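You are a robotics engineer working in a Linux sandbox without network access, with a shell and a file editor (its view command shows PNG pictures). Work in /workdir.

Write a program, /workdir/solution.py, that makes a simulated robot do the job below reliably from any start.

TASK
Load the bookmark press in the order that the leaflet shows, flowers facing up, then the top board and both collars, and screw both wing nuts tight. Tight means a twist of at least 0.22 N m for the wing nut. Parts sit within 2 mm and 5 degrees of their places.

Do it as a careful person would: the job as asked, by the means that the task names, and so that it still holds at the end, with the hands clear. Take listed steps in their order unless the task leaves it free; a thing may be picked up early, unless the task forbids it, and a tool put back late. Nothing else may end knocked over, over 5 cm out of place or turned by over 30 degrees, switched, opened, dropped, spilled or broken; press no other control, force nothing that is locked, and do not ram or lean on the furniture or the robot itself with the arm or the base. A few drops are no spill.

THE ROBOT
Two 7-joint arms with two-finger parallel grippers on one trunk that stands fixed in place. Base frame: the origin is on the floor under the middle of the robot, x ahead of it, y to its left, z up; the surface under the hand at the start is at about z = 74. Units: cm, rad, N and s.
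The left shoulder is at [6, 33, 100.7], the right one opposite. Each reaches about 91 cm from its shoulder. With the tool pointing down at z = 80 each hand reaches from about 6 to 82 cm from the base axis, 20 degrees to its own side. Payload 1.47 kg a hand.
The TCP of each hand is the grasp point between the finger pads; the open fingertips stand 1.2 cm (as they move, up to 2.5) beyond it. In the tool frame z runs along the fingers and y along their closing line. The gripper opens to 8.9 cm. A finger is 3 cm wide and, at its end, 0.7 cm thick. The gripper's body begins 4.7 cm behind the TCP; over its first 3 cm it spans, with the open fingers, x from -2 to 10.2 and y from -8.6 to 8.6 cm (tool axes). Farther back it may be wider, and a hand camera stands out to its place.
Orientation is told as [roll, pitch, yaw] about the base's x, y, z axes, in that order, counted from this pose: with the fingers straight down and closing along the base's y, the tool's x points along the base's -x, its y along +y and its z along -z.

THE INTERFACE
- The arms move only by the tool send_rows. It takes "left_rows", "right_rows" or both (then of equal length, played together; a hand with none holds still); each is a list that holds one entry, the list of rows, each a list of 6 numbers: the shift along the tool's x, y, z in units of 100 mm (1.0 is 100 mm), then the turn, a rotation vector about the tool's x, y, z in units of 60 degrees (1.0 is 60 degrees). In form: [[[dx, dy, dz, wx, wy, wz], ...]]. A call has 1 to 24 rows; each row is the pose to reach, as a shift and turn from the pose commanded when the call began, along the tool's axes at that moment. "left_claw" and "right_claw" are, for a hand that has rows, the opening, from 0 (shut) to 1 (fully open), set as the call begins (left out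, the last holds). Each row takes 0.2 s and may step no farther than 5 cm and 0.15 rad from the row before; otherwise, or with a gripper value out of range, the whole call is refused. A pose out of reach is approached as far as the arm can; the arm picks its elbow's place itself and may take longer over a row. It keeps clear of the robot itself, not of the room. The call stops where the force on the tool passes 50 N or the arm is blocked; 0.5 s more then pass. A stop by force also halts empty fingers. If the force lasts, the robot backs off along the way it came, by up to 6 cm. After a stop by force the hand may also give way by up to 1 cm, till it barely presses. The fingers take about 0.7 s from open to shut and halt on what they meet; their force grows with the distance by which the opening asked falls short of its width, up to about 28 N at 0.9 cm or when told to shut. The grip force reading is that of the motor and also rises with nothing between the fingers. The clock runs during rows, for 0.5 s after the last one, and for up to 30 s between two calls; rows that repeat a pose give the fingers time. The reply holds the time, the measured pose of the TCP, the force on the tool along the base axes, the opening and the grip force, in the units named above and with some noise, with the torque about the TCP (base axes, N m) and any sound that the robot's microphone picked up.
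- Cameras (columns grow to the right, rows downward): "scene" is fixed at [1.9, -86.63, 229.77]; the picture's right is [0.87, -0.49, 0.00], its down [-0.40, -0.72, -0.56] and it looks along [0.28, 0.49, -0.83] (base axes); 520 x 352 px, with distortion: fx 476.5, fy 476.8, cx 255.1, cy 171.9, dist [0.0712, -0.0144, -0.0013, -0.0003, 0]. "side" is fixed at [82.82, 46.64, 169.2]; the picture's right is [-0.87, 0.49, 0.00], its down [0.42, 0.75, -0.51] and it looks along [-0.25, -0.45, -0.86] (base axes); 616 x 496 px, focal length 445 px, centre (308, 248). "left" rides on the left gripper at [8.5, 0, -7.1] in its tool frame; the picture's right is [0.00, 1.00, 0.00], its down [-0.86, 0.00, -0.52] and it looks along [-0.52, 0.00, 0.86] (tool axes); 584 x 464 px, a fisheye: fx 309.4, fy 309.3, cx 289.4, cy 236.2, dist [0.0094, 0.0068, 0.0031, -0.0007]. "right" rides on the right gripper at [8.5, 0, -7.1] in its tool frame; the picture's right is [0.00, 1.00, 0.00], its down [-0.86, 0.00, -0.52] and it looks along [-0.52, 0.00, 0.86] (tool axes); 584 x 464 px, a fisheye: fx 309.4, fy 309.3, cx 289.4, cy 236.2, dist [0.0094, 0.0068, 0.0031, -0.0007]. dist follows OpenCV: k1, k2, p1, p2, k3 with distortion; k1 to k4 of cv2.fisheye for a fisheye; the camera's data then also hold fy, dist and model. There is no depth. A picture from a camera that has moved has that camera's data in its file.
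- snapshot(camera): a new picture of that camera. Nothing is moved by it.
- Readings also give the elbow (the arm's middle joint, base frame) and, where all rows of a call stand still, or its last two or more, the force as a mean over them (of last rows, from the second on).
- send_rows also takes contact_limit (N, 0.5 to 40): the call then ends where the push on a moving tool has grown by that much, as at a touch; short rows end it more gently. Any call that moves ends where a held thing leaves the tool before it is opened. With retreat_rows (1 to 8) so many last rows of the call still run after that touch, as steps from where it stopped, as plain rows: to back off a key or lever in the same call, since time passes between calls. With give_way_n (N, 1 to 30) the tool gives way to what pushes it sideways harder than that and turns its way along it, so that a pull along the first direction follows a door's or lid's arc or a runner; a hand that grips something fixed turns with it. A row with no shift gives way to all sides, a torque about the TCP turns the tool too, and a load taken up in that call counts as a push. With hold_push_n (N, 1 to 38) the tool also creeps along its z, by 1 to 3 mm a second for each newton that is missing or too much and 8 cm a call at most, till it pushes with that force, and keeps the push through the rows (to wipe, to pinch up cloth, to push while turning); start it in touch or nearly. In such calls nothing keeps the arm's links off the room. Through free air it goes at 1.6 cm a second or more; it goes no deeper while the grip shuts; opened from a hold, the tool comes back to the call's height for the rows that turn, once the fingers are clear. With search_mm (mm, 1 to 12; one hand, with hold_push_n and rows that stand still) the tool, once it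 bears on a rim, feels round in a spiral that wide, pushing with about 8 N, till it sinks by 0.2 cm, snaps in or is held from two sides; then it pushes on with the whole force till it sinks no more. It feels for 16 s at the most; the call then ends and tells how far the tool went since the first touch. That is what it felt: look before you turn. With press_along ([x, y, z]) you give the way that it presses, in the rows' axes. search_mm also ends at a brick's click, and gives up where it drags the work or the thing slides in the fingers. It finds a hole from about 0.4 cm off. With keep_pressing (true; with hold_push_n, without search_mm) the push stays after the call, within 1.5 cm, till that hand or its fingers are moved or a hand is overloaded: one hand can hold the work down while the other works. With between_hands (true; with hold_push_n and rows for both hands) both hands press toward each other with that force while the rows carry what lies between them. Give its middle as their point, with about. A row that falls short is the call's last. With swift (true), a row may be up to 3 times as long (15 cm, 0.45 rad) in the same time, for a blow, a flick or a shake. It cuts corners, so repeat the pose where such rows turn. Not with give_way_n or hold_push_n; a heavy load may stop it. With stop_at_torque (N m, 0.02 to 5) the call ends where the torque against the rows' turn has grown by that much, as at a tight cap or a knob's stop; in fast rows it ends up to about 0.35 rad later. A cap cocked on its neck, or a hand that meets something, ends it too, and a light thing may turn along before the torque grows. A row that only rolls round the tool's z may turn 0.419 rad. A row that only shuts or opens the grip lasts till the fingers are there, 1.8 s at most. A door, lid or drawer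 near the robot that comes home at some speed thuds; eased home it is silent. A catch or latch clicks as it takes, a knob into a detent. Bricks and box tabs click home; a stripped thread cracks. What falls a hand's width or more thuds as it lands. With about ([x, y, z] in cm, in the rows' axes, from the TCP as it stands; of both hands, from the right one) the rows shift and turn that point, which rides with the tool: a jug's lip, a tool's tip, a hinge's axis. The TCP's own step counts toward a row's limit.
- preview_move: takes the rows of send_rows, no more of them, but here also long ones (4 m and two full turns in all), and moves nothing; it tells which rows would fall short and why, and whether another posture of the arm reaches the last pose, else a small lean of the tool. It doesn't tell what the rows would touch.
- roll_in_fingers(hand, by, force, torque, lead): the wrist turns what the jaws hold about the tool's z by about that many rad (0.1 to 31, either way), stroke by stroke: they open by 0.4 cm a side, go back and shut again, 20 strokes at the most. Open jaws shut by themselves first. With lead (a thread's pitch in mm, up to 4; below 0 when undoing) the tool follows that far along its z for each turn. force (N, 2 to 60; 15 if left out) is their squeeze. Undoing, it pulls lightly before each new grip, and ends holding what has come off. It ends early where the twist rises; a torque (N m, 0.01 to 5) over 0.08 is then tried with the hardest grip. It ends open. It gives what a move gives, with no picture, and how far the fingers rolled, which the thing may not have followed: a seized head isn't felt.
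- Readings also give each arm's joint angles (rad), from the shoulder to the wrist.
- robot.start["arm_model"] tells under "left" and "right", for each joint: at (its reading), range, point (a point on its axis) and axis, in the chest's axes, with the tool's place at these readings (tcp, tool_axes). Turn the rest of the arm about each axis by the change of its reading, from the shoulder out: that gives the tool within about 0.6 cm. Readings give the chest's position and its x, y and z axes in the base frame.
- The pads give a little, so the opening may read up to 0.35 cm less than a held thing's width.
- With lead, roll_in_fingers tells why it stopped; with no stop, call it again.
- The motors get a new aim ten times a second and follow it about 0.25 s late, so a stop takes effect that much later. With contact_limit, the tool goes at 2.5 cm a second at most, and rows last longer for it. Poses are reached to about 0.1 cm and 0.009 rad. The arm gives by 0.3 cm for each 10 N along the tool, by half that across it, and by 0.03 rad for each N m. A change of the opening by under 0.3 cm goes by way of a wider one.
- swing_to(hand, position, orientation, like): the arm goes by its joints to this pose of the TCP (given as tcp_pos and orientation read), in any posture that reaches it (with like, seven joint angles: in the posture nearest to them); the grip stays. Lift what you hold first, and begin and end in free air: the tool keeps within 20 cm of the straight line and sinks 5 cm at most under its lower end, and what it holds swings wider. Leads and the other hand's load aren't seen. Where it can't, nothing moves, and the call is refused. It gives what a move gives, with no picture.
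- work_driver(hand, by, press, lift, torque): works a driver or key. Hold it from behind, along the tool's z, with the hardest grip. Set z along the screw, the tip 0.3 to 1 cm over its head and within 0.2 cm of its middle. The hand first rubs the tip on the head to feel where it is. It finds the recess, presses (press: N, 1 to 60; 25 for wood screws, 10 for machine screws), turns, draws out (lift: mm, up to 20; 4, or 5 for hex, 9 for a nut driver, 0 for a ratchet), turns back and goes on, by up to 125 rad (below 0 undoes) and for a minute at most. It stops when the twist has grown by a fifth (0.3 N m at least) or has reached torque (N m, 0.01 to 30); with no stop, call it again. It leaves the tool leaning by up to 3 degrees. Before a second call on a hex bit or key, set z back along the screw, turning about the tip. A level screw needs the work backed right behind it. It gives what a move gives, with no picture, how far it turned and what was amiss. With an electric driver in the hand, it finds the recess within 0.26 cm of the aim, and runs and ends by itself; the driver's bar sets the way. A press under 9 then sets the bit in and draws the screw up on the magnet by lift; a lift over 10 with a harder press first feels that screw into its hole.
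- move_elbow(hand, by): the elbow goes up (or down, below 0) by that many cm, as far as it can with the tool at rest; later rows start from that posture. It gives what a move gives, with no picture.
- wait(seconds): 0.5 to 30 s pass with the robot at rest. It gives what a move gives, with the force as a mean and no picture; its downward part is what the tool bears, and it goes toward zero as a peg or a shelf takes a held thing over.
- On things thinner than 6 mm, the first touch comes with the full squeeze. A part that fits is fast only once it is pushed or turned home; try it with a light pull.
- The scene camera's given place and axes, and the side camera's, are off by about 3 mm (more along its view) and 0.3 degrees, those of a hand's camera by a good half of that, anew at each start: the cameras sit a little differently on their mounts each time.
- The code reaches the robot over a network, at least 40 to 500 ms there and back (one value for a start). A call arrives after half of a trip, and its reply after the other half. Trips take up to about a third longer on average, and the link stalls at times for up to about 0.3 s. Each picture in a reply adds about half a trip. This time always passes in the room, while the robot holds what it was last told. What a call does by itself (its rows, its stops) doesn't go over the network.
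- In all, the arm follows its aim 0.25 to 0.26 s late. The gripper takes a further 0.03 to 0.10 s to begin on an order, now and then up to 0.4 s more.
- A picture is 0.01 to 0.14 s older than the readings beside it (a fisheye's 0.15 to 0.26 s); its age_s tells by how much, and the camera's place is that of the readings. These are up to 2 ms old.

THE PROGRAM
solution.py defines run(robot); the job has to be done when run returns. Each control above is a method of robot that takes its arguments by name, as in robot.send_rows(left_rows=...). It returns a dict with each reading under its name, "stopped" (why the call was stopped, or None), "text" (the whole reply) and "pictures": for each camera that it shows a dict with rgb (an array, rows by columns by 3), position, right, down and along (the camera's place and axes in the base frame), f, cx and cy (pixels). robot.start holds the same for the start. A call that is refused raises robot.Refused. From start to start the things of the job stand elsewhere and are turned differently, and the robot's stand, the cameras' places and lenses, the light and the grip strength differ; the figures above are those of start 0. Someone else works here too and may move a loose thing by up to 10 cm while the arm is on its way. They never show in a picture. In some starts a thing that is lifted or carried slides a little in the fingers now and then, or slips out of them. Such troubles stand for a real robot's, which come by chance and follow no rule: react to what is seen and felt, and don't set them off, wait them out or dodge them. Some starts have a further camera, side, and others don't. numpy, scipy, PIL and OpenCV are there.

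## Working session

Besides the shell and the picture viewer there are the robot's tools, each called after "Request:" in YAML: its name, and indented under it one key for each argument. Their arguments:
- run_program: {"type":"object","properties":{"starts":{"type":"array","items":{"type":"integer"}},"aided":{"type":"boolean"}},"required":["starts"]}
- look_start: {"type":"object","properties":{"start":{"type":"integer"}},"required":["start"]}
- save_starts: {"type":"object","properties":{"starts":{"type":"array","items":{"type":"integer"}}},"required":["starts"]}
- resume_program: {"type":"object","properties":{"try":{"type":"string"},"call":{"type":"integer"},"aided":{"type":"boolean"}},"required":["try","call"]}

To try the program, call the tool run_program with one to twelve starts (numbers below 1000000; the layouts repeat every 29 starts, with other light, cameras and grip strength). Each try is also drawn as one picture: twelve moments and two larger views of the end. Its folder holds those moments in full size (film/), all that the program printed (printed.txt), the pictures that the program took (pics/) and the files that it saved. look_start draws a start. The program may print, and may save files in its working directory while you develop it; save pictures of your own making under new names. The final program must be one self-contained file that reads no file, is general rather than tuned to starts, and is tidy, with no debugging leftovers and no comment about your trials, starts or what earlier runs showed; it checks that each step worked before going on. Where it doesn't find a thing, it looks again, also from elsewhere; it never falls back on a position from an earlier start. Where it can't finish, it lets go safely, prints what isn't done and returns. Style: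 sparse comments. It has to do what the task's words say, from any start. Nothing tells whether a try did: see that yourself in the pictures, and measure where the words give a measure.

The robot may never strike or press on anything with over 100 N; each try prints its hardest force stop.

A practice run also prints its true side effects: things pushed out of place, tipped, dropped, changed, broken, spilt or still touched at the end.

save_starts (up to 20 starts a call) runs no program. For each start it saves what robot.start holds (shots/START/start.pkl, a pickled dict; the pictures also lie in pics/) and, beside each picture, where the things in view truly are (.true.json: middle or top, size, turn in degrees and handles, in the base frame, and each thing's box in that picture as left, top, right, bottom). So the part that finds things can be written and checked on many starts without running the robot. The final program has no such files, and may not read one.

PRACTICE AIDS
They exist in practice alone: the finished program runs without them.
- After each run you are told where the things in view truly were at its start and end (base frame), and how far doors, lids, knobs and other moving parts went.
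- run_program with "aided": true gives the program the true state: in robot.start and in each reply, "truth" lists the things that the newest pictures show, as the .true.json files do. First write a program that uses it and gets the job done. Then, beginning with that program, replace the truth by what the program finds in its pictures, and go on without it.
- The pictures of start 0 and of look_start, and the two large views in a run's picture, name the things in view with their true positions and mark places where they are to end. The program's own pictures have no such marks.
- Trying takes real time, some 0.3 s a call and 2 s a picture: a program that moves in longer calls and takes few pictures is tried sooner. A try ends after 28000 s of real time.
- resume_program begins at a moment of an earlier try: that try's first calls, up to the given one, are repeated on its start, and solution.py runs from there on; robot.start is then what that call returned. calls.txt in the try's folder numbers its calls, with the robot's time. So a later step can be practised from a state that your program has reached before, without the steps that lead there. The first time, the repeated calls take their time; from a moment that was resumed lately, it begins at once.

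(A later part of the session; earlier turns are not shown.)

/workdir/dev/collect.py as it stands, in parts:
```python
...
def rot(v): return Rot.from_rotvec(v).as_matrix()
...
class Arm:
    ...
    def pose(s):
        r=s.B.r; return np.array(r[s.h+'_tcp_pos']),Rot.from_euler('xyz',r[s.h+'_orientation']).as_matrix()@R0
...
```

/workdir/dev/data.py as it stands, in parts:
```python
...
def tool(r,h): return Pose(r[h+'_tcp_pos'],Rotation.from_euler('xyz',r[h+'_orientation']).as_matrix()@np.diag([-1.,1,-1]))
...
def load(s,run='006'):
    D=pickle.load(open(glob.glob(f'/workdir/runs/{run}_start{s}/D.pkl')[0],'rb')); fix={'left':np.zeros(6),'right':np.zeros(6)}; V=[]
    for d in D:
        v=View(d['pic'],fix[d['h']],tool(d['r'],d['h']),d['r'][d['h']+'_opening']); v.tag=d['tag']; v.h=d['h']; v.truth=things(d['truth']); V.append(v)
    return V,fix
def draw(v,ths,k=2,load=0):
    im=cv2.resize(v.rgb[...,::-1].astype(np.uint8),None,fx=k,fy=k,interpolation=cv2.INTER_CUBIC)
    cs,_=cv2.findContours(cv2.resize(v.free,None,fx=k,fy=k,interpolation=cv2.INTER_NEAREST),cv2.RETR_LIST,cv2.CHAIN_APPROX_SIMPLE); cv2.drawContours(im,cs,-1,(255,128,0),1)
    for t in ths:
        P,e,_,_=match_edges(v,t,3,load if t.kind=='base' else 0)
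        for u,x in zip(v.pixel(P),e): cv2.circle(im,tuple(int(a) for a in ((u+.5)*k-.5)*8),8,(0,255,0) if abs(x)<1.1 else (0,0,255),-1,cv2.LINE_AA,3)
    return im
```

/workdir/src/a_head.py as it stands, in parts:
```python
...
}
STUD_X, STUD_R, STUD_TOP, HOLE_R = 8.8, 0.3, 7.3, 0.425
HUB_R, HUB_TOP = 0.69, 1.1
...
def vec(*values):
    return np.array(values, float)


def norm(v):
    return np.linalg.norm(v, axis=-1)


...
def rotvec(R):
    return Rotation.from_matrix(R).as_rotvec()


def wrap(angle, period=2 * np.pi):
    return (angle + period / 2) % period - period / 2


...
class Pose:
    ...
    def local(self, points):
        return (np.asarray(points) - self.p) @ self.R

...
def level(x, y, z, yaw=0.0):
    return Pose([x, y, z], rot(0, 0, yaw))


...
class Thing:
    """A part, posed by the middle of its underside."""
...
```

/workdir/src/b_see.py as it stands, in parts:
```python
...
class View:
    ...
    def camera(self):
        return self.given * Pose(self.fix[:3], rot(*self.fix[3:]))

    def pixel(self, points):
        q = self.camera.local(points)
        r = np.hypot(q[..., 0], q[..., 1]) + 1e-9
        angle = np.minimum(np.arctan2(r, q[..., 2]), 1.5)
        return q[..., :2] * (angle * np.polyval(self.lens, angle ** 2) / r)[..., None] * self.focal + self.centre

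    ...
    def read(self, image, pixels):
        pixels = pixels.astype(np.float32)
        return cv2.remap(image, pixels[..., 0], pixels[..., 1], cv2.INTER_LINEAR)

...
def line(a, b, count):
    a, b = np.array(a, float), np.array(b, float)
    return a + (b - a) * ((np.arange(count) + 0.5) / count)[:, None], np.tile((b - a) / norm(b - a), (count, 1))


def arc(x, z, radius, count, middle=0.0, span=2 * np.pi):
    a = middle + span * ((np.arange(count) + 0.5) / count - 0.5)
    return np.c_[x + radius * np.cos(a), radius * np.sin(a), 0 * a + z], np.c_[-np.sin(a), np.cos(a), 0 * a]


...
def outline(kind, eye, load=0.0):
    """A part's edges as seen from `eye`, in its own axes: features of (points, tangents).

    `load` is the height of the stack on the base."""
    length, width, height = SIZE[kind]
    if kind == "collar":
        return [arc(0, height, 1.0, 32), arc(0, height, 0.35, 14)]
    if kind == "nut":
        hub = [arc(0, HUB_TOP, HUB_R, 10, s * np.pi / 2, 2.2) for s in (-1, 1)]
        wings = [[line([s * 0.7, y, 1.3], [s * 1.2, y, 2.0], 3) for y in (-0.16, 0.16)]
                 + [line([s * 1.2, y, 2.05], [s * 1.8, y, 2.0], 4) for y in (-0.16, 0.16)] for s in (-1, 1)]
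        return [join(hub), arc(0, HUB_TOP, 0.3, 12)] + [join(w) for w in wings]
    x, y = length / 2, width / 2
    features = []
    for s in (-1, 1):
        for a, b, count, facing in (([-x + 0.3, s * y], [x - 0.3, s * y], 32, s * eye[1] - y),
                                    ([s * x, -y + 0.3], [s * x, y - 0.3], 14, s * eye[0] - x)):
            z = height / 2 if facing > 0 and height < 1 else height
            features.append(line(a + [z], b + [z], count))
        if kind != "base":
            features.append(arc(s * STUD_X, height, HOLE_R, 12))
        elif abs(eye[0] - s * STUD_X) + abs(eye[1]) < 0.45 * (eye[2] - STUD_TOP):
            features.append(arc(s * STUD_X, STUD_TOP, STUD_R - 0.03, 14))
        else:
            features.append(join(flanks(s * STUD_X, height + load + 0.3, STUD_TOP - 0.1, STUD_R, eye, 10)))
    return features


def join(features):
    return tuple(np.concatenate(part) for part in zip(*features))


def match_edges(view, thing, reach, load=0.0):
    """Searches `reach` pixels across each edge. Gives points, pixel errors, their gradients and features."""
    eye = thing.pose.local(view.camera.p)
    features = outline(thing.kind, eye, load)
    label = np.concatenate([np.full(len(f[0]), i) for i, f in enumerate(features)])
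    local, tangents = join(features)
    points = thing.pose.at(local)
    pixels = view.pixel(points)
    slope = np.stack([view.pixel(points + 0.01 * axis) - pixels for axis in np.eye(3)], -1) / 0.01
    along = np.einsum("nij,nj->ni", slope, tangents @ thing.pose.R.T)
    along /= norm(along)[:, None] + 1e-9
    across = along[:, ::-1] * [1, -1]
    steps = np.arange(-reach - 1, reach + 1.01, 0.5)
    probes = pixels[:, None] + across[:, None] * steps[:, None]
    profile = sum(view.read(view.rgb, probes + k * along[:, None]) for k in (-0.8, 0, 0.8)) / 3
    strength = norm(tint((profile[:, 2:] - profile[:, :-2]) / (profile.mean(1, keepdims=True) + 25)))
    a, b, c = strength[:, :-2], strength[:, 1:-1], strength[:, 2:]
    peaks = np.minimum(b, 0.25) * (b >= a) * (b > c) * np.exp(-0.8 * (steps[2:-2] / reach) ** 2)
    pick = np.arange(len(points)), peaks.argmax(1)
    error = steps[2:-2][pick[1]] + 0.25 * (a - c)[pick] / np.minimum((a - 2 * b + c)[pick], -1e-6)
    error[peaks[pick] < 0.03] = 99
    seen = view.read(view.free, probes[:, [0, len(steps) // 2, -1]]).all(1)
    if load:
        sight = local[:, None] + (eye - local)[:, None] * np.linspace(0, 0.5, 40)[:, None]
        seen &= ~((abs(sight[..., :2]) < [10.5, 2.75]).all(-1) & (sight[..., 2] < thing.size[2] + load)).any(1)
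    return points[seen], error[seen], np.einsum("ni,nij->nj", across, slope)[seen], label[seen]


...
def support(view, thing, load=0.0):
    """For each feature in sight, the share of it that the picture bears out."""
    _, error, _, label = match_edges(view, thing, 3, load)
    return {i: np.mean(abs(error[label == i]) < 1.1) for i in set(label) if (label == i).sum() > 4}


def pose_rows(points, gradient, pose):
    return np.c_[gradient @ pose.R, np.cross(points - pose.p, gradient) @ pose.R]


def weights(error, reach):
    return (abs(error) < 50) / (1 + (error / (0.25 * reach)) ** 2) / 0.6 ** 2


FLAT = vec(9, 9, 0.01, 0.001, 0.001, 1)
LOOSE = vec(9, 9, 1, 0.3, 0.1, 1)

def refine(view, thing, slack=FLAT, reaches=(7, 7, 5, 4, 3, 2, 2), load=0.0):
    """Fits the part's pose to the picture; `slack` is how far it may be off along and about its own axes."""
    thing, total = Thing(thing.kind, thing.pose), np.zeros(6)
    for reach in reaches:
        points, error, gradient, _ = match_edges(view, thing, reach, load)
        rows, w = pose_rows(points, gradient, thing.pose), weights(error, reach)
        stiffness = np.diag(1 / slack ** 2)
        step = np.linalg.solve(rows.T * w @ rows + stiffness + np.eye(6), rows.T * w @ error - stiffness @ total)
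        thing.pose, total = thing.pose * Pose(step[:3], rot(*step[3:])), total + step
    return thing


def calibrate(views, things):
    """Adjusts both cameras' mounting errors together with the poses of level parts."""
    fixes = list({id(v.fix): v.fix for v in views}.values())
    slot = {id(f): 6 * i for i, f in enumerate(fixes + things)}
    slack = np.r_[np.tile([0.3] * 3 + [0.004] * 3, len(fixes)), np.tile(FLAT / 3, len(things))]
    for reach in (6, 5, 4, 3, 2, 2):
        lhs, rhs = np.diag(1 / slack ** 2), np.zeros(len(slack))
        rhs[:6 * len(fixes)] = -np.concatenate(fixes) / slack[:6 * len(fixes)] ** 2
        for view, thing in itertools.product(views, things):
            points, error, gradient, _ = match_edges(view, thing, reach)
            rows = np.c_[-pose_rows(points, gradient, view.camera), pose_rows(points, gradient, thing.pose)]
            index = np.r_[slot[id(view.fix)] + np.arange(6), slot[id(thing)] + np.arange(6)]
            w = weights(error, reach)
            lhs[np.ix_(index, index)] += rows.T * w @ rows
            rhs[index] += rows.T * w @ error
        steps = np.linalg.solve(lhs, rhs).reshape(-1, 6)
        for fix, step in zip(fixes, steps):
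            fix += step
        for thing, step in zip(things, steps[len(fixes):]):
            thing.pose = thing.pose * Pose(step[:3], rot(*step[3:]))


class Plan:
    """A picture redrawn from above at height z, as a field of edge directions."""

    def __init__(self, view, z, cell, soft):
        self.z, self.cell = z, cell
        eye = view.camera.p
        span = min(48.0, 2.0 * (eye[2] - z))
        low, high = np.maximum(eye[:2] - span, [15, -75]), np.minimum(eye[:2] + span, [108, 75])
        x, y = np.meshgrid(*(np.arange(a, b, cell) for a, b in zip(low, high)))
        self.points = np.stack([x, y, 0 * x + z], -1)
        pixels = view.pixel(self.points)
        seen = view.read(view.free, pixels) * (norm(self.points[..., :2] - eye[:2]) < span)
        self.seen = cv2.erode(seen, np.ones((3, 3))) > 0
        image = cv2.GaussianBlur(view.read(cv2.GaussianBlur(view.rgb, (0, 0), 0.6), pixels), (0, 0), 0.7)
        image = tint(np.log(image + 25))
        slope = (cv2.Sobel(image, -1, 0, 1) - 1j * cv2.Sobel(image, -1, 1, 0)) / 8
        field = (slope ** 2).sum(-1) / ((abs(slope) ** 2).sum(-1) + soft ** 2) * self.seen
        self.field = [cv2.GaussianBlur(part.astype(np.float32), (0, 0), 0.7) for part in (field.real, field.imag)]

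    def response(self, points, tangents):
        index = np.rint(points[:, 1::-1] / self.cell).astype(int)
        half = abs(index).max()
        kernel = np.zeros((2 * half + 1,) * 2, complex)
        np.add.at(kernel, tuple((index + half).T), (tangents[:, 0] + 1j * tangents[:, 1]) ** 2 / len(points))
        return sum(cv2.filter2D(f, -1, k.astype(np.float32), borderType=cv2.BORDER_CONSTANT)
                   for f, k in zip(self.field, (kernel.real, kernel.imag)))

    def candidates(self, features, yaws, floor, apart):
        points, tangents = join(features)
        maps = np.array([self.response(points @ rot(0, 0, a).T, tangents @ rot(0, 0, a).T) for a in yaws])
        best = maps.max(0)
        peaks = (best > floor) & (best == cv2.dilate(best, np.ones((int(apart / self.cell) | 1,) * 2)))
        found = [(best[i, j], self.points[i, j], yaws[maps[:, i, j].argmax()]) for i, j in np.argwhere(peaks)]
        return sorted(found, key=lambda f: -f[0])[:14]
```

```bash
cd /workdir && cat > /tmp/t.py <<'E'
import sys; sys.path.insert(0,'/workdir/dev')
from data import *
import time
ims=[]
for s in (30,36,38,41):
    V,fix=load(s); T=[t for t in V[-1].truth if not t.small and t.kind!='board']
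    calibrate(V,T); calibrate(V,T)
    b=[t for t in T if t.kind=='base'][0]
    print(s,fix, b.pose.p)
    for v in V:
        A=np.zeros((6,6));B=np.zeros(6);n=0;ee=[]
        for t in T:
            P,e,g,l=match_edges(v,t,3); rows=-pose_rows(P,g,v.camera); w=weights(e,3); A+=rows.T*w@rows; B+=rows.T*w@e; n+=len(e); ee+=list(abs(e))
        d=np.linalg.solve(A+np.diag([1,1,1,1e6,1e6,1e6]),B)
        print('  %-13s %5s'%(v.tag,v.h),n,'%.2f'%np.median(ee),v.tool.R.T@v.camera.R@d[:3],d[3:]*1000, v.tool.local(v.given.p), rotvec(v.tool.R.T@v.given.R@(V[0].tool.R.T@V[0].given.R).T)*1000)
        if v.tag=='press base':
            im=draw(v,[b],4); 
            for x in (8.8,-8.8):
                u=(v.pixel(b.pose.at([x,0,4]))*4).astype(int); y0=max(u[1]-220,0); ims.append(im[y0:y0+440,u[0]-220:u[0]+220])
cv2.imwrite('view/a.png',np.vstack([np.hstack(ims[0::2]),np.hstack(ims[1::2])]))
E
python /tmp/t.py
```

```text
30 {'left': array([ 0.15, -0.09,  0.12, -0.  , -0.  , -0.  ]), 'right': array([ 0.21, -0.08, -0.3 , -0.  ,  0.  ,  0.  ])} [62.49 11.72 73.89]
  survey         left 464 0.27 [ 0.01 -0.01 -0.04] [0.01 0.02 0.46] [ 8.48  0.01 -7.08] [0. 0. 0.]
  survey         left 610 0.25 [ 0.01 -0.02 -0.02] [ 0.13 -0.27 -0.12] [ 8.48 -0.   -7.07] [ 1.17  1.33 -1.73]
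  survey         left 613 0.21 [-0.    0.02 -0.01] [ 0.22 -0.05 -0.27] [ 8.48 -0.05 -7.08] [ 0.   -1.11 -1.54]
  survey         left 822 0.21 [-0.02  0.02 -0.02] [ 0.18 -0.21 -0.25] [ 8.5  -0.02 -7.09] [-0.29 -0.55  0.1 ]
  press base     left 531 0.40 [ 0.01  0.01 -0.02] [ 0.61 -0.24 -0.14] [ 8.45 -0.05 -7.09] [ 0.43 -1.25 -0.91]
  top board      left 150 0.40 [ 0.07  0.07 -0.05] [ 0.17 -0.1  -0.49] [ 8.53 -0.03 -7.06] [-0.67 -1.48 -0.66]
  brass collar   left 172 0.32 [-0.02 -0.02  0.01] [ 0.42 -0.03  0.53] [ 8.47  0.01 -7.12] [ 0.97  0.01 -0.74]
  wing nut       left 88 0.28 [-0.03 -0.05  0.06] [ 0.54 -0.33 -0.54] [ 8.48  0.   -7.11] [ 0.77 -0.58  0.22]
  survey        right 422 0.26 [-0.04 -0.01  0.02] [ 0.75 -0.33  0.28] [ 8.45  0.03 -7.1 ] [ 0.52 -0.57  0.41]
  survey        right 426 0.27 [-0.    0.   -0.01] [ 0.02 -0.01  0.85] [ 8.44 -0.02 -7.12] [-0.02  0.41 -1.33]
  survey        right 690 0.23 [ 0.   -0.01 -0.01] [-0.16  0.42  0.17] [ 8.47 -0.   -7.12] [ 0.28  0.58 -0.67]
  survey        right 695 0.29 [ 0.    0.03 -0.  ] [ 0.05 -0.62 -0.43] [ 8.46 -0.04 -7.08] [-0.65 -0.59 -0.92]
  brass collar  right 167 0.23 [-0.01  0.02  0.02] [0.22 0.09 0.19] [ 8.46 -0.07 -7.09] [-0.23 -1.24 -0.57]
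  wing nut      right 195 0.28 [-0.   -0.    0.01] [ 0.16 -0.02  0.23] [ 8.5  -0.08 -7.07] [-0.6  -0.65 -0.68]
36 {'left': array([-0.19, -0.08,  0.06, -0.  ,  0.  ,  0.  ]), 'right': array([-0.17,  0.12, -0.45,  0.  ,  0.  , -0.  ])} [57.76  8.88 73.91]
  survey         left 404 0.22 [ 0.02 -0.01 -0.02] [-0.24  0.08  0.82] [ 8.47  0.01 -7.1 ] [0. 0. 0.]
  survey         left 578 0.21 [-0.02 -0.01 -0.  ] [ 0.17  0.11 -0.1 ] [ 8.52  0.06 -7.09] [ 0.12 -1.36  2.16]
  survey         left 805 0.26 [-0.02  0.05 -0.01] [ 0.32 -0.39 -0.47] [ 8.54 -0.02 -7.06] [-1.17 -2.25  2.35]
  survey         left 660 0.26 [-0.01  0.04 -0.02] [ 0.25 -0.75 -0.41] [ 8.54  0.01 -7.09] [ 0.93 -2.21  0.88]
  press base     left 402 0.32 [ 0.01 -0.   -0.  ] [ 0.2  -0.16  0.26] [ 8.49  0.04 -7.1 ] [ 0.77 -0.61  0.31]
  top board      left 147 0.46 [ 0.03 -0.01 -0.01] [-0.01 -0.58 -0.14] [ 8.5   0.04 -7.09] [-0.2  -3.11  1.06]
  brass collar   left 277 0.30 [ 0.   -0.01  0.01] [ 0.26 -0.66 -0.31] [ 8.49  0.05 -7.09] [ 0.46 -0.16  0.56]
  brass collar   left 148 0.42 [-0.02 -0.    0.03] [-0.03  0.06 -0.07] [ 8.51  0.02 -7.1 ] [ 1.53 -1.77  0.87]
  wing nut       left 273 0.35 [-0.01  0.02 -0.01] [-0.36 -0.33  0.65] [ 8.51  0.   -7.07] [ 0.53 -2.07  2.07]
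  wing nut       left 214 0.30 [0.01 0.01 0.  ] [ 0.03 -0.77  0.22] [ 8.5   0.03 -7.08] [ 0.9  -2.32  0.64]
  survey        right 336 0.17 [-0.02 -0.   -0.01] [ 0.1  -0.02 -0.12] [ 8.53  0.06 -7.12] [ 0.55 -1.55  0.46]
  survey        right 542 0.16 [ 0.01  0.02 -0.04] [0.14 0.05 0.39] [ 8.49  0.06 -7.1 ] [-0.17 -2.26  1.51]
  survey        right 691 0.19 [-0.   -0.01  0.02] [-0.22  0.34  0.13] [ 8.51  0.08 -7.11] [ 0.36 -2.39  1.81]
  survey        right 550 0.17 [ 0.02 -0.01  0.  ] [-0.36 -0.    0.43] [ 8.48  0.06 -7.12] [ 0.63 -0.79  1.1 ]
38 {'left': array([ 0.01, -0.03, -0.43,  0.  , -0.  ,  0.  ]), 'right': array([ 0.07, -0.01,  0.09,  0.  , -0.  , -0.  ])} [62.58  9.03 73.92]
  survey         left 457 0.29 [-0.02 -0.02 -0.03] [0.5  0.13 0.51] [ 8.54 -0.   -7.05] [0. 0. 0.]
  survey         left 520 0.19 [ 0.02  0.04 -0.02] [-0.1  -0.68  0.17] [ 8.52 -0.01 -7.04] [ 0.8  -0.13 -0.76]
  survey         left 683 0.22 [ 0.01  0.02 -0.03] [ 0.14 -0.62 -0.4 ] [ 8.51  0.02 -7.07] [ 0.86 -0.03 -1.19]
  survey         left 730 0.22 [ 0.01  0.03 -0.02] [-0.15 -0.27 -0.19] [ 8.55  0.04 -7.06] [ 0.95 -1.23  0.92]
  press base     left 278 0.42 [-0.   -0.   -0.06] [ 1.39 -0.18 -0.49] [ 8.52 -0.03 -7.1 ] [-1.38  1.16  0.31]
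  top board      left 122 0.45 [ 0.07  0.05 -0.01] [ 0.38  0.1  -0.48] [ 8.53  0.06 -7.09] [1.45 0.55 1.03]
  brass collar   left 243 0.36 [-0.02  0.   -0.01] [ 0.91 -0.13  0.22] [ 8.54  0.01 -7.1 ] [ 0.55 -0.02  0.63]
  survey        right 345 0.16 [-0.01  0.02 -0.  ] [ 0.45 -0.2   0.02] [ 8.53 -0.05 -7.12] [ 0.29  1.35 -0.05]
  survey        right 458 0.19 [-0.04  0.02 -0.02] [ 0.72 -0.41 -0.09] [ 8.58  0.   -7.05] [-0.76  0.68  1.22]
  survey        right 739 0.24 [-0.04 -0.   -0.02] [ 0.87  0.33 -0.04] [ 8.58  0.02 -7.06] [0.73 0.48 1.27]
  survey        right 605 0.23 [-0.01 -0.02 -0.01] [ 0.55 -0.16  0.  ] [ 8.57  0.01 -7.1 ] [0.02 0.11 0.22]
  brass collar  right 156 0.23 [-0.01  0.03  0.01] [-0.03 -0.65  0.37] [ 8.51  0.04 -7.08] [ 0.93  0.26 -0.45]
  wing nut      right 210 0.44 [ 0.01 -0.   -0.  ] [0.56 0.22 0.05] [ 8.54  0.03 -7.14] [0.24 0.39 1.21]
  wing nut      right 138 0.45 [-0.01 -0.02  0.02] [ 0.15 -0.04  0.16] [ 8.57 -0.01 -7.09] [ 0.75  0.28 -0.06]
41 {'left': array([ 0.15,  0.11, -0.19, -0.  ,  0.  ,  0.  ]), 'right': array([ 0.01, -0.  , -0.22,  0.  ,  0.  , -0.  ])} [53.31 -1.37 73.92]
  survey         left 442 0.23 [ 0.   -0.02 -0.04] [ 0.25 -0.07  0.8 ] [ 8.49 -0.03 -7.09] [0. 0. 0.]
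  survey         left 407 0.26 [-0.   -0.01 -0.01] [ 0.25 -0.15  0.63] [ 8.52  0.04 -7.08] [ 0.39 -0.86  1.62]
  survey         left 683 0.20 [ 0.01  0.09 -0.02] [ 0.24 -0.73  0.21] [ 8.49 -0.03 -7.1 ] [ 0.98  0.23 -0.31]
  survey         left 734 0.22 [ 0.    0.04 -0.01] [-0.05 -1.02 -0.29] [ 8.48 -0.01 -7.1 ] [-0.03 -0.26 -0.27]
  top board      left 1 0.63 [ 0.02 -0.    0.09] [ 0. -0. -0.] [ 8.5   0.01 -7.07] [ 0.3  -1.34  0.16]
  wing nut       left 202 0.23 [ 0.01  0.01 -0.01] [ 0.98  0.3  -0.85] [ 8.47  0.01 -7.07] [ 0.2  -1.49  0.39]
  survey        right 508 0.17 [-0.01  0.01 -0.03] [ 0.27 -0.32 -0.3 ] [ 8.44  0.   -7.11] [ 1.1   0.26 -0.26]
  survey        right 545 0.23 [ 0.    0.01 -0.02] [ 0.67  0.25 -0.21] [ 8.45 -0.03 -7.1 ] [ 0.53 -0.46  0.33]
  survey        right 683 0.21 [-0.03  0.02  0.01] [-0.09 -0.42 -0.22] [ 8.49 -0.02 -7.11] [-0.18 -0.86  1.83]
  survey        right 821 0.21 [-0.01  0.04 -0.06] [ 0.49 -0.88  0.3 ] [ 8.46 -0.05 -7.08] [-0.57 -0.51 -0.33]
  press base    right 276 0.45 [-0.03  0.   -0.08] [ 2.55 -0.16 -1.36] [ 8.52 -0.05 -7.09] [-0.44 -1.92  0.52]
  brass collar  right 49 0.85 [ 0.98  0.09 -0.59] [ 0.07 -0.11 -0.27] [ 8.5  -0.02 -7.14] [-0.96 -1.34  0.18]
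  brass collar  right 204 0.43 [ 0.01 -0.04  0.01] [ 0.34  0.59 -0.44] [ 8.44 -0.   -7.09] [ 0.23 -0.2   0.49]
  wing nut      right 268 0.39 [ 0.03 -0.02 -0.  ] [0.04 0.19 0.32] [ 8.44 -0.   -7.09] [-0.42 -0.86  1.05]
```

View /workdir/view/a.png

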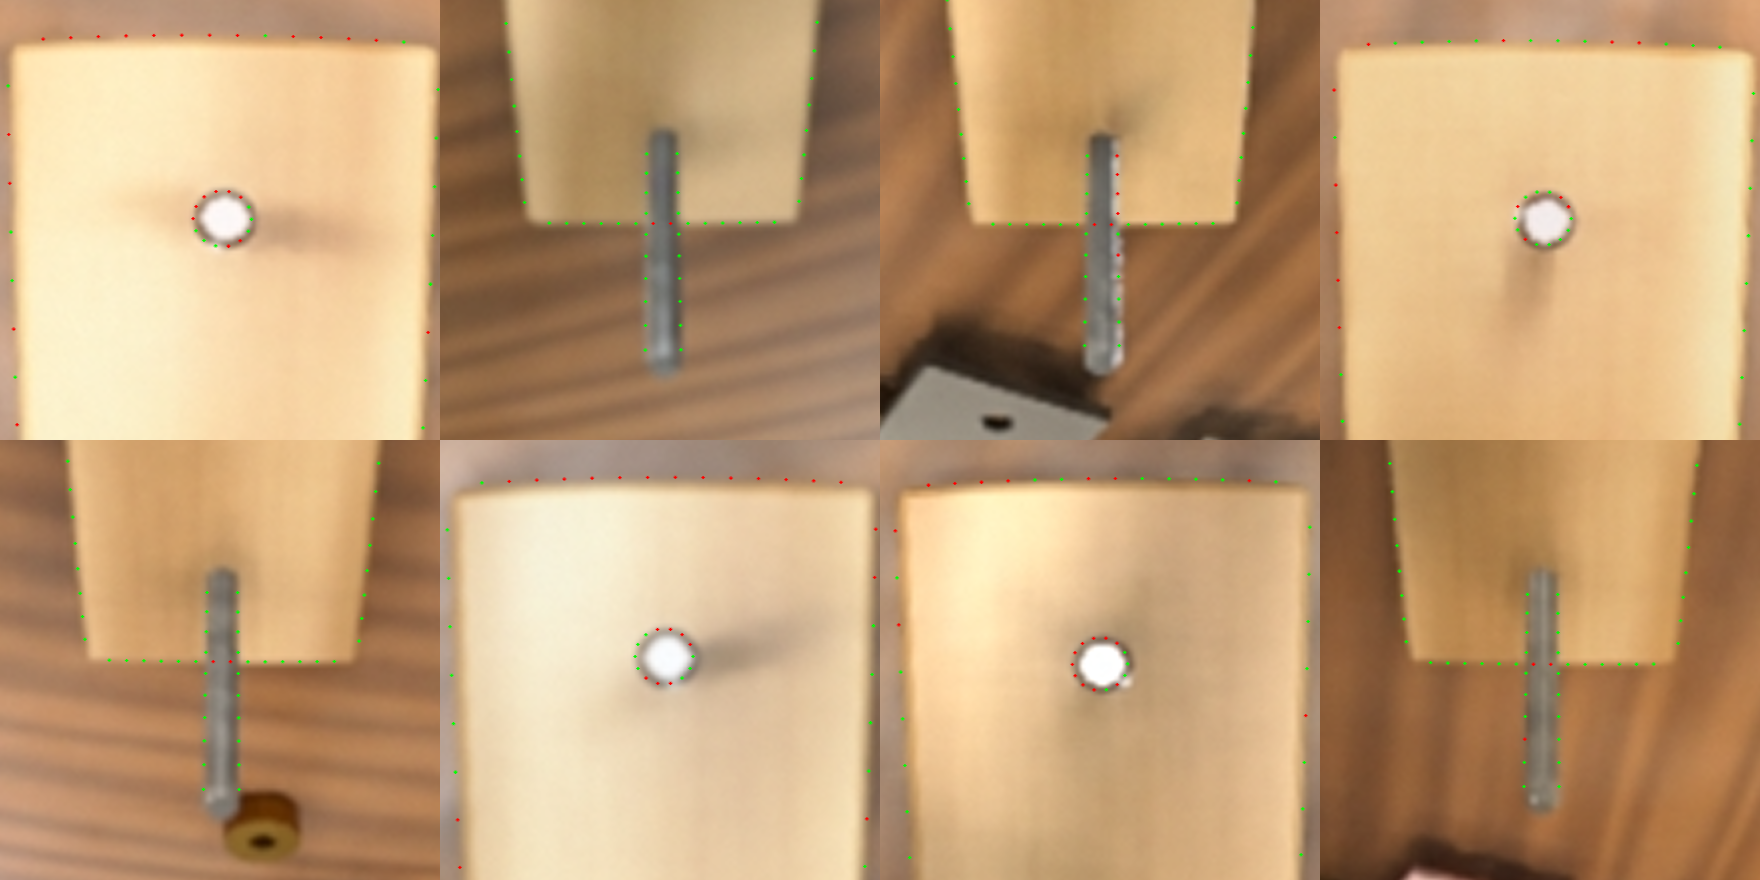

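```bash
cd /workdir && python - <<'E'
s=open('src/b_see.py').read()
s=s.replace("np.minimum(b, 0.25) * (b >= a)","np.sqrt(b) * (b >= a)").replace("error[peaks[pick] < 0.03] = 99","error[(b[pick] < 0.03) | (peaks[pick] == 0)] = 99")
s=s.replace("arc(s * STUD_X, STUD_TOP, STUD_R - 0.03, 14)","arc(s * STUD_X, STUD_TOP, TIP_R, 16)")
s=s.replace("""    x, y = length / 2, width / 2
""","""    bevel = 0.05 * (height > 1)
    x, y = length / 2 - bevel, width / 2 - bevel
""").replace("z = height / 2 if facing > 0 and height < 1 else height","z = height / 2 if facing > 0 and height < 1 else height - bevel / 2")
s=s.replace("""    for reach in (6, 5, 4, 3, 2, 2):
        lhs, rhs = np.diag(1 / slack ** 2), np.zeros(len(slack))
        rhs[:6 * len(fixes)] = -np.concatenate(fixes) / slack[:6 * len(fixes)] ** 2
""","""    total = np.r_[np.concatenate(fixes), np.zeros(6 * len(things))]
    for reach in (8, 7, 6, 5, 4, 3, 3, 2, 2, 2):
        lhs, rhs = np.diag(1 / slack ** 2), -total / slack ** 2
""").replace("""        for fix, step in zip(fixes, steps):""","""        total += steps.ravel()
        for fix, step in zip(fixes, steps):""")
open('src/b_see.py','w').write(s)
s=open('src/a_head.py').read()
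s=s.replace("STUD_X, STUD_R, STUD_TOP, HOLE_R = 8.8, 0.3, 7.3, 0.425","STUD_X, STUD_R, STUD_TOP, TIP_R, HOLE_R = 8.8, 0.3, 7.3, 0.225, 0.425")
open('src/a_head.py','w').write(s)
E
cat > /tmp/t.py <<'E'
import sys; sys.path.insert(0,'/workdir/dev')
from data import *
import time
Z={}
for s in range(30,42):
    V,fix=load(s); T=[t for t in V[-1].truth if not t.small and t.kind!='board']
    for t in T: t.pose.p[2]=74 if t.kind=='base' else 75.2
    P0=[t.pose for t in T]
    calibrate(V,T)
    e=np.array([t.pose.p-p.p for t,p in zip(T,P0)])
    print(s,e.mean(0),e.std(0),end=' ')
    b=[t for t in T if t.kind=='base'][0]
    for v in V:
        if v.tag=='press base':
            r=refine(v,b); print('    ',b.pose.local(r.pose.p),'%.3f'%(r.pose.yaw-b.pose.yaw),[round(float(x),2) for k,x in support(v,r).items()],end='')
            P,e,g,l=match_edges(v,r,3); print('    ',[np.median(e[l==i]).round(2).item() for i in set(l)],end='')
    print()
    for t in T:
        A=np.zeros((6,6));B=np.zeros(6)
        for v in V:
            P,e,g,l=match_edges(v,t,3); rows=pose_rows(P,g,t.pose); w=weights(e,3); A+=rows.T*w@rows; B+=rows.T*w@e
        Z.setdefault(t.kind,[]).append(np.linalg.solve(A,B)[2]+t.pose.p[2])
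    pickle.dump((fix,[(t.kind,t.pose.p,t.pose.R) for t in T]),open(f'/tmp/cal{s}.pkl','wb'))
for k in Z: print(k,np.mean(Z[k]).round(3),np.std(Z[k]).round(3))
E
python /tmp/t.py
cat > /tmp/t2.py <<'E'
import sys; sys.path.insert(0,'/workdir/dev')
from data import *
import time
for s in (30,36,40):
    V,fix=load(s)
    for v in V[:4]:
        t0=time.time(); pl=Plan(v,75.6,.25,.06); out=[]
        for kind in('card','base'):
            F=outline(kind,vec(0,0,1e3))
            if kind=='base': F=F[:2]+F[3:5]
            for sc,p,yaw in pl.candidates(F,np.arange(60)*np.pi/60,.2,3):
                t=min([t for t in v.truth if not t.small],key=lambda t:norm(t.pose.p[:2]-p[:2])); d=norm(t.pose.p[:2]-p[:2])
                out.append('%s:%.2f%s'%(kind[0],sc,'(%s %.1f)'%(t.kind,d) if d<2.5 else ''))
        print(s,'%.1fs'%(time.time()-t0),pl.seen.shape,*out)
E
python /tmp/t2.py
```

```text
30 [ 0.04 -0.    0.  ] [0.03 0.02 0.  ]      [-0.03 -0.   -0.  ] 0.000 [1.0, 0.86, 1.0, 1.0, 0.57, 0.81]     [0.06, -0.27, 0.13, 0.09, 0.36, 0.23]
31 [-0.06  0.05 -0.  ] [0.04 0.03 0.  ]      [ 0.03  0.03 -0.  ] -0.000 [1.0, 0.86, 0.81, 0.97, 0.93, 1.0]     [-0.36, -0.1, 0.72, 0.16, 0.38, 0.18]
32 [-0.07 -0.09  0.  ] [0.03 0.03 0.  ]      [ 0.02  0.01 -0.  ] -0.000 [1.0, 0.93, 1.0, 1.0, 0.93, 1.0]     [-0.07, 0.11, 0.46, 0.08, 0.2, -0.03]
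33 [-0.03  0.01  0.  ] [0.03 0.03 0.  ]      [-0.01  0.02  0.  ] 0.001 [1.0, 0.86, 1.0, 1.0, 0.86, 1.0]     [-0.12, 0.07, 0.57, 0.07, 0.01, 0.01]
34 [0.08 0.07 0.  ] [0.03 0.03 0.  ]      [0. 0. 0.] 0.001 [1.0, 1.0, 0.81, 0.91, 0.86, 0.95]     [-0.35, 0.01, 0.4, 0.1, 0.12, 0.17]
35 [ 0.05 -0.04  0.  ] [0.03 0.04 0.  ]      [ 0.01 -0.01 -0.  ] -0.000 [1.0, 0.86, 1.0, 1.0, 1.0, 0.94]     [-0.27, -0.45, 0.07, 0.31, 0.08, 0.5]
36 [0.03 0.1  0.  ] [0.03 0.02 0.  ]      [ 0.07  0.03 -0.01] 0.000 [0.94, 0.79, 0.62, 1.0, 0.86, 1.0]     [-0.23, -0.78, 0.74, 0.12, 0.56, 0.02]
37 [0.05 0.02 0.  ] [0.03 0.03 0.  ]      [ 0.04  0.01 -0.  ] 0.001 [0.91, 0.57, 0.81, 1.0, 0.86, 1.0]     [-0.23, -0.99, 0.48, 0.06, 0.4, 0.11]
38 [0.05 0.04 0.  ] [0.03 0.03 0.  ]      [ 0.    0.01 -0.  ] 0.000 [0.94, 0.79, 1.0, 0.97, 0.86, 0.95]     [-0.27, -0.24, 0.4, 0.09, 0.62, -0.02]
39 [0.05 0.02 0.  ] [0.02 0.04 0.  ]      [ 0.    0.01 -0.  ] -0.001 [0.97, 0.57, 0.88, 1.0, 0.93, 1.0]     [-0.07, -0.1, 0.47, -0.08, 0.43, 0.09]
40 [0.01 0.08 0.  ] [0.03 0.02 0.  ]      [-0.03 -0.01 -0.  ] -0.001 [1.0, 0.86, 1.0, 1.0, 0.71, 1.0]     [0.03, -0.07, 0.17, 0.16, 0.74, 0.41]
41 [-0.05  0.04  0.  ] [0.04 0.03 0.  ]      [-0.01 -0.   -0.  ] -0.001 [1.0, 0.86, 0.9, 1.0, 0.86, 0.94]     [-0.04, -0.11, 0.06, 0.29, 0.04, 0.59]
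base 73.97 0.02
felt 75.207 0.02
pink 75.216 0.009
card 75.211 0.015
white 75.212 0.016
blue 75.225 0.015
30 6.6s (349, 352) c:0.69(white 0.2) c:0.47(card 0.2) c:0.44(felt 0.2) c:0.42 c:0.41 c:0.41(base 1.3) c:0.35 c:0.33 c:0.33 c:0.33 c:0.32 c:0.32 c:0.32 c:0.31 b:0.58(base 0.2) b:0.53(white 1.2) b:0.53(white 0.9) b:0.46 b:0.40 b:0.40 b:0.39 b:0.38 b:0.37 b:0.37 b:0.35 b:0.33(card 0.9) b:0.33 b:0.32
30 6.3s (348, 343) c:0.76(white 0.3) c:0.70(board 0.2) c:0.55(felt 0.2) c:0.49(card 0.1) c:0.48 c:0.46 c:0.40 c:0.38(base 1.3) c:0.36 c:0.35 c:0.35 c:0.35 c:0.34 c:0.34 b:0.63(white 1.1) b:0.62(white 0.9) b:0.56(base 0.1) b:0.53(board 1.1) b:0.50(board 0.9) b:0.45 b:0.44 b:0.44 b:0.44 b:0.44 b:0.43 b:0.43 b:0.43 b:0.42
30 7.2s (384, 350) c:0.67(felt 0.0) c:0.59(felt 0.3) c:0.58(card 0.1) c:0.54(board 0.5) c:0.47(pink 0.2) c:0.44 c:0.41(base 1.1) c:0.41 c:0.40(base 1.2) c:0.39(white 0.5) c:0.34 c:0.33 c:0.33 c:0.33 b:0.74(base 0.2) b:0.61(board 2.4) b:0.56(felt 1.0) b:0.56(board 0.9) b:0.56(felt 1.2) b:0.51(pink 1.1) b:0.51 b:0.50 b:0.50(card 1.2) b:0.48 b:0.48(felt 0.7) b:0.47 b:0.46 b:0.44
30 6.1s (384, 352) c:0.76(blue 0.2) c:0.75(pink 0.2) c:0.73(white 0.3) c:0.68(felt 0.3) c:0.67(card 0.1) c:0.54(card 0.3) c:0.45 c:0.45 c:0.43 c:0.42 c:0.39 c:0.38(felt 0.2) c:0.37 c:0.35 b:0.68(blue 0.9) b:0.66(pink 0.8) b:0.65(pink 0.9) b:0.61(white 0.8) b:0.60(white 1.0) b:0.54(card 1.2) b:0.52(card 1.0) b:0.51(felt 0.6) b:0.48 b:0.48 b:0.43 b:0.42 b:0.41(base 0.2) b:0.39
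36 6.0s (349, 352) c:0.65(white 0.2) c:0.53 c:0.47(card 0.1) c:0.45 c:0.44 c:0.43(base 1.4) c:0.43(base 1.0) c:0.41 c:0.33 c:0.33 c:0.32 c:0.31 c:0.27 c:0.27 b:0.76(base 0.1) b:0.64 b:0.52 b:0.51 b:0.48(white 1.1) b:0.46(white 0.9) b:0.34 b:0.34 b:0.33 b:0.32 b:0.32 b:0.30(card 1.0) b:0.30 b:0.29
36 5.7s (348, 343) c:0.77(white 0.3) c:0.58(board 0.1) c:0.55(card 0.1) c:0.49 c:0.46 c:0.43(felt 0.1) c:0.37 c:0.37(base 1.3) c:0.37 c:0.35 c:0.34 c:0.34 c:0.31 c:0.30 b:0.61(white 1.1) b:0.60(white 1.2) b:0.49(base 0.2) b:0.46 b:0.44 b:0.43 b:0.43(board 1.3) b:0.41(card 1.2) b:0.41 b:0.41(board 0.9) b:0.41 b:0.41 b:0.39 b:0.39
36 7.0s (384, 350) c:0.74(white 0.1) c:0.71(pink 0.1) c:0.68(felt 0.1) c:0.65(felt 0.2) c:0.61(card 0.2) c:0.59(board 0.3) c:0.46 c:0.45 c:0.41(base 1.1) c:0.40(base 1.4) c:0.39 c:0.38 c:0.37 c:0.37 b:0.72(base 0.1) b:0.61(white 0.8) b:0.61(pink 0.8) b:0.59(pink 1.0) b:0.54(felt 1.2) b:0.53(felt 1.0) b:0.51(board 1.3) b:0.51(felt 1.2) b:0.50 b:0.49(board 1.0) b:0.48 b:0.47 b:0.47(card 1.1) b:0.45(card 1.1)
36 7.4s (384, 351) c:0.75(white 0.1) c:0.74(pink 0.2) c:0.73(blue 0.3) c:0.56(card 0.1) c:0.49(card 0.1) c:0.48 c:0.47 c:0.45 c:0.43 c:0.41(base 1.0) c:0.39 c:0.39 c:0.37 c:0.35 b:0.65(blue 1.1) b:0.64(pink 0.9) b:0.64(blue 1.1) b:0.62(white 0.8) b:0.62(pink 1.0) b:0.57(base 0.1) b:0.52 b:0.50 b:0.46 b:0.45 b:0.45 b:0.44 b:0.44 b:0.42
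40 5.8s (349, 352) c:0.62(white 0.4) c:0.54 c:0.48(card 0.1) c:0.45 c:0.42 c:0.39 c:0.36 c:0.36 c:0.33 c:0.33 c:0.32 c:0.30 c:0.29 c:0.29 b:0.66 b:0.56(white 1.3) b:0.53(white 1.0) b:0.44 b:0.44 b:0.37 b:0.37 b:0.36 b:0.36 b:0.36(card 1.1) b:0.35 b:0.34 b:0.34 b:0.34
40 5.9s (348, 343) c:0.67(white 0.2) c:0.64(board 0.2) c:0.52(felt 0.2) c:0.48 c:0.41 c:0.41 c:0.36 c:0.34 c:0.33(card 0.2) c:0.33 c:0.33 c:0.33 c:0.33 c:0.33 b:0.62(board 1.3) b:0.59(white 1.2) b:0.59(board 0.7) b:0.56(white 1.1) b:0.47 b:0.44(felt 1.2) b:0.43 b:0.42 b:0.39(felt 1.3) b:0.39 b:0.39 b:0.38 b:0.38 b:0.37
40 6.8s (384, 350) c:0.68(white 0.1) c:0.61(board 0.2) c:0.50(felt 0.3) c:0.45(felt 0.2) c:0.43 c:0.43 c:0.41 c:0.39(card 0.3) c:0.35 c:0.34(pink 0.5) c:0.34 c:0.34 c:0.34 c:0.34(card 0.1) b:0.61(white 0.9) b:0.61(white 1.1) b:0.60(board 1.6) b:0.55(board 1.4) b:0.47 b:0.45 b:0.45 b:0.44 b:0.43 b:0.42(felt 1.1) b:0.42(felt 0.9) b:0.40 b:0.40 b:0.39
40 6.8s (384, 352) c:0.69(white 0.2) c:0.48(base 1.3) c:0.47(base 1.0) c:0.44(card 0.3) c:0.44 c:0.42 c:0.42 c:0.39 c:0.38 c:0.34 c:0.34 c:0.32(pink 0.5) c:0.30 c:0.28 b:0.75(base 0.4) b:0.59(white 1.0) b:0.56(white 1.3) b:0.53 b:0.50 b:0.50 b:0.47 b:0.46 b:0.39 b:0.39 b:0.37(card 1.2) b:0.36 b:0.33(card 1.1) b:0.31
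```

```bash
cd /workdir && python - <<'E'
s=open('src/b_see.py').read()
i=s.index("    def response(self")
s=s[:i]+'''    def response(self, points, tangents):
        """How well a feature fits at each place of the plan."""
        rows, cols = self.seen.shape
        total = np.zeros((rows, cols), np.float32)
        for (j, i), (x, y) in zip(np.rint(points[:, :2] / self.cell).astype(int) + self.PAD, tangents[:, :2]):
            c, s = (part[i:i + rows, j:j + cols] for part in self.field)
            total += cv2.addWeighted(c, x * x - y * y, s, 2 * x * y, 0)
        return np.maximum(total / len(points), 0) + 0.03

    def candidates(self, features, yaws, floor, apart):
        """The places and yaws at which all the features fit, best first."""
        maps = np.array([np.prod([self.response(p @ rot(0, 0, yaw).T, t @ rot(0, 0, yaw).T) for p, t in features], 0)
                         for yaw in yaws])
        best = maps.max(0) ** (1 / len(features))
        peaks = (best > floor) & (best == cv2.dilate(best, np.ones((int(apart / self.cell) | 1,) * 2)))
        found = [(best[i, j], self.points[i, j], yaws[maps[:, i, j].argmax()]) for i, j in np.argwhere(peaks)]
        return sorted(found, key=lambda f: -f[0])[:16]


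def rectangle(kind):
    x, y = SIZE[kind][0] / 2, SIZE[kind][1] / 2
    return ([line([-x, s * y, 0], [x, s * y, 0], 14) for s in (-1, 1)]
            + [line([s * x, -y, 0], [s * x, y, 0], 6) for s in (-1, 1)])


'''
s=s.replace('''    """A picture redrawn from above at height z, as a field of edge directions."""
''','''    """A picture redrawn from above at height z, as a field of edge directions."""
    PAD = 45
''').replace("""        self.field = [cv2.GaussianBlur(part.astype(np.float32), (0, 0), 0.7) for part in (field.real, field.imag)]""",
"""        self.field = [np.pad(cv2.GaussianBlur(part.astype(np.float32), (0, 0), 0.6), self.PAD)
                      for part in (field.real, field.imag)]""")
a=s.index("def refine("); b=s.index("def calibrate(")
s=s[:a]+'''def refine(views, thing, slack=FLAT, reaches=(7, 7, 5, 4, 3, 2, 2), load=0.0):
    """Fits the part's pose to the pictures; `slack` is how far it may be off along and about its own axes."""
    thing, total = Thing(thing.kind, thing.pose), np.zeros(6)
    for reach in reaches:
        points, error, gradient, _ = join([match_edges(view, thing, reach, load) for view in views])
        rows, w = pose_rows(points, gradient, thing.pose), weights(error, reach)
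        stiffness = np.diag(1 / slack ** 2)
        step = np.linalg.solve(rows.T * w @ rows + stiffness + np.eye(6), rows.T * w @ error - stiffness @ total)
        thing.pose, total = thing.pose * Pose(step[:3], rot(*step[3:])), total + step
    return thing


'''+s[b:]
open('src/b_see.py','w').write(s)
E
cat >> dev/data.py <<'E'
def loadcal(s):
    V,fix=load(s); f,T=pickle.load(open(f'/tmp/cal{s}.pkl','rb'))
    for h in fix: fix[h][:]=f[h]
    return V,[Thing(k,Pose(p,R)) for k,p,R in T]
E
cat > /tmp/t2.py <<'E'
import sys; sys.path.insert(0,'/workdir/dev')
from data import *
import time
rows=[]
for s in range(30,42):
    V,fix=load(s); t0=time.time()
    for iv,v in enumerate(V):
        if v.tag!='survey': continue
        pl=Plan(v,75.6,.3,.07)
        for kind in('card','base'):
            for sc,p,yaw in pl.candidates(rectangle(kind),np.arange(60)*np.pi/60,.2,2.5):
                t=min([t for t in v.truth if not t.small],key=lambda t:norm(t.pose.p[:2]-p[:2])); d=norm(t.pose.p[:2]-p[:2])
                ok=d<.9 and (t.kind=='base')==(kind=='base') and abs(wrap(yaw-t.pose.yaw,np.pi))<.1
                th=refine([v],Thing(kind,level(*p[:2],75.6-SIZE[kind][2],yaw)),LOOSE if kind=='card' else FLAT,(4,4,3,3,2,2)); su=support(v,th)
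                rows.append((s,iv,kind,t.kind if ok else '-',sc,[su.get(i,-1) for i in range(6)],th.pose.p,th.pose.tilt,norm(t.pose.p[:2]-th.pose.p[:2])))
    print(s,'%.1f'%(time.time()-t0),end='; ')
pickle.dump(rows,open('/tmp/rows.pkl','wb'))
print()
for kind in('card','base'):
    R=[r for r in rows if r[2]==kind and min(r[5])>=0]
    q=lambda r:np.mean(r[5])
    print(kind,'true',len([r for r in R if r[3]!='-']),np.percentile([q(r) for r in R if r[3]!='-'],[0,2,10,50]),np.percentile([min(r[5]) for r in R if r[3]!='-'],[0,2,10,50]))
    for r in sorted([r for r in R if r[3]!='-'],key=q)[:8]: print('  T',r[0],r[1],r[3],'%.2f'%r[4],np.array(r[5]),r[6],'%.2f %.1f'%r[7:])
    for r in sorted([r for r in R if r[3]=='-'],key=q)[-8:]: print('  F',r[0],r[1],r[3],'%.2f'%r[4],np.array(r[5]),r[6],'%.2f %.1f'%r[7:])
E
python /tmp/t2.py
```

```text
30 11.0; 31 9.3; 32 10.0; 33 11.5; 34 10.1; 35 9.0; 36 7.9; 37 9.1; 38 9.7; 39 9.1; 40 8.8; 41 9.0; 
card true 318 [0.62 0.89 0.97 1.  ] [0.   0.5  0.81 1.  ]
  T 41 8 board 0.33 [1.   1.   0.33 1.   0.   0.42] [84.5  32.2  73.99] 0.03 1.1
  T 36 12 board 0.53 [0.5  0.86 0.58 0.59 1.   0.92] [82.97 25.19 76.03] 0.20 0.8
  T 36 11 felt 0.46 [0.72 0.79 0.25 1.   1.   1.  ] [ 73.82 -25.43  76.11] 0.04 0.5
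  T 37 8 white 0.80 [1.  1.  0.5 1.  1.  0.5] [55.77 21.48 76.11] 0.03 0.8
  T 40 9 white 0.62 [0.96 1.   0.58 1.   1.   0.55] [63.82 21.24 75.81] 0.02 0.5
  T 34 7 board 0.69 [1.   0.93 0.33 1.   1.   1.  ] [87.9  21.17 74.83] 0.04 0.2
  T 40 1 white 0.78 [1.   1.   0.5  1.   1.   0.83] [63.95 21.92 75.47] 0.04 0.2
  T 30 2 board 0.64 [1.   1.   0.33 1.   1.   1.  ] [70.32 43.72 76.07] 0.12 0.2
  F 34 5 - 0.27 [1.   0.   0.67 1.   0.93 0.83] [45.87 -9.41 78.31] 0.09 1.4
  F 37 0 - 0.26 [1.   1.   0.67 1.   0.43 0.33] [36.92 -6.19 74.9 ] 0.08 1.5
  F 35 10 - 0.35 [0.78 1.   0.5  1.   0.57 0.58] [82.8  -6.13 73.8 ] 0.07 19.3
  F 34 6 - 0.29 [0.75 0.57 0.92 0.47 1.   0.75] [74.13 -0.76 75.67] 0.05 20.1
  F 39 8 - 0.32 [0.94 1.   0.   0.53 1.   1.  ] [51.01 -2.77 74.94] 0.16 13.8
  F 36 11 - 0.27 [1.   1.   0.67 1.   0.29 0.67] [59.    7.34 75.75] 0.06 2.0
  F 39 10 - 0.37 [0.69 1.   0.5  0.81 1.   0.67] [ 60.48 -41.83  77.43] 0.16 18.6
  F 33 0 - 0.28 [0.59 1.   0.58 0.72 1.   0.83] [42.25 58.08 74.43] 0.00 21.1
base true 35 [0.83 0.83 0.91 0.97] [0.   0.   0.51 0.85]
  T 31 9 base 0.51 [1. 1. 1. 1. 0. 1.] [63.87 -2.6  74.  ] 0.00 0.2
  T 38 2 base 0.66 [1. 1. 1. 1. 0. 1.] [62.54  9.07 73.99] 0.00 0.1
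  T 41 9 base 0.58 [1.   1.   1.   1.   0.14 0.9 ] [53.21 -1.32 74.  ] 0.00 0.2
  T 35 0 base 0.71 [1.   1.   0.95 0.47 1.   1.  ] [37.86  9.4  74.  ] 0.00 0.4
  T 41 3 base 0.59 [1.   0.57 0.95 1.   1.   1.  ] [53.38 -1.11 74.  ] 0.00 0.3
  T 33 3 base 0.63 [1.   0.64 0.95 1.   1.   1.  ] [45.52 11.49 74.  ] 0.00 0.3
  T 36 0 base 0.69 [1.   1.   1.   1.   1.   0.65] [57.8   8.79 74.  ] 0.00 0.1
  T 39 11 base 0.78 [1.   1.   1.   0.97 1.   0.7 ] [55.71 10.7  74.01] 0.00 0.6
  F 40 7 - 0.35 [0.78 0.86 0.4  1.   0.43 0.45] [ 86.92 -18.64  74.  ] 0.00 20.8
  F 33 0 - 0.39 [0.88 0.64 0.4  0.88 1.   0.25] [42.51 11.83 74.  ] 0.00 3.2
  F 36 13 - 0.27 [0.91 1.   0.15 1.   0.57 0.5 ] [26.31 -8.8  74.  ] 0.00 25.6
  F 34 2 - 0.27 [0.75 0.93 0.3  0.5  1.   0.65] [ 68.25 -30.93  74.  ] 0.00 9.3
  F 33 0 - 0.22 [0.34 0.64 0.5  0.72 0.93 1.  ] [37.46  3.41 74.  ] 0.00 11.4
  F 32 11 - 0.35 [0.81 1.   0.6  0.91 0.43 0.4 ] [83.07  4.92 74.  ] 0.00 22.7
  F 40 2 - 0.30 [0.81 0.57 0.6  0.72 1.   0.45] [66.53 39.71 74.  ] 0.00 18.2
  F 31 7 - 0.36 [0.78 0.93 0.5  1.   0.64 0.6 ] [ 86.82 -13.9   74.  ] 0.00 18.9
```

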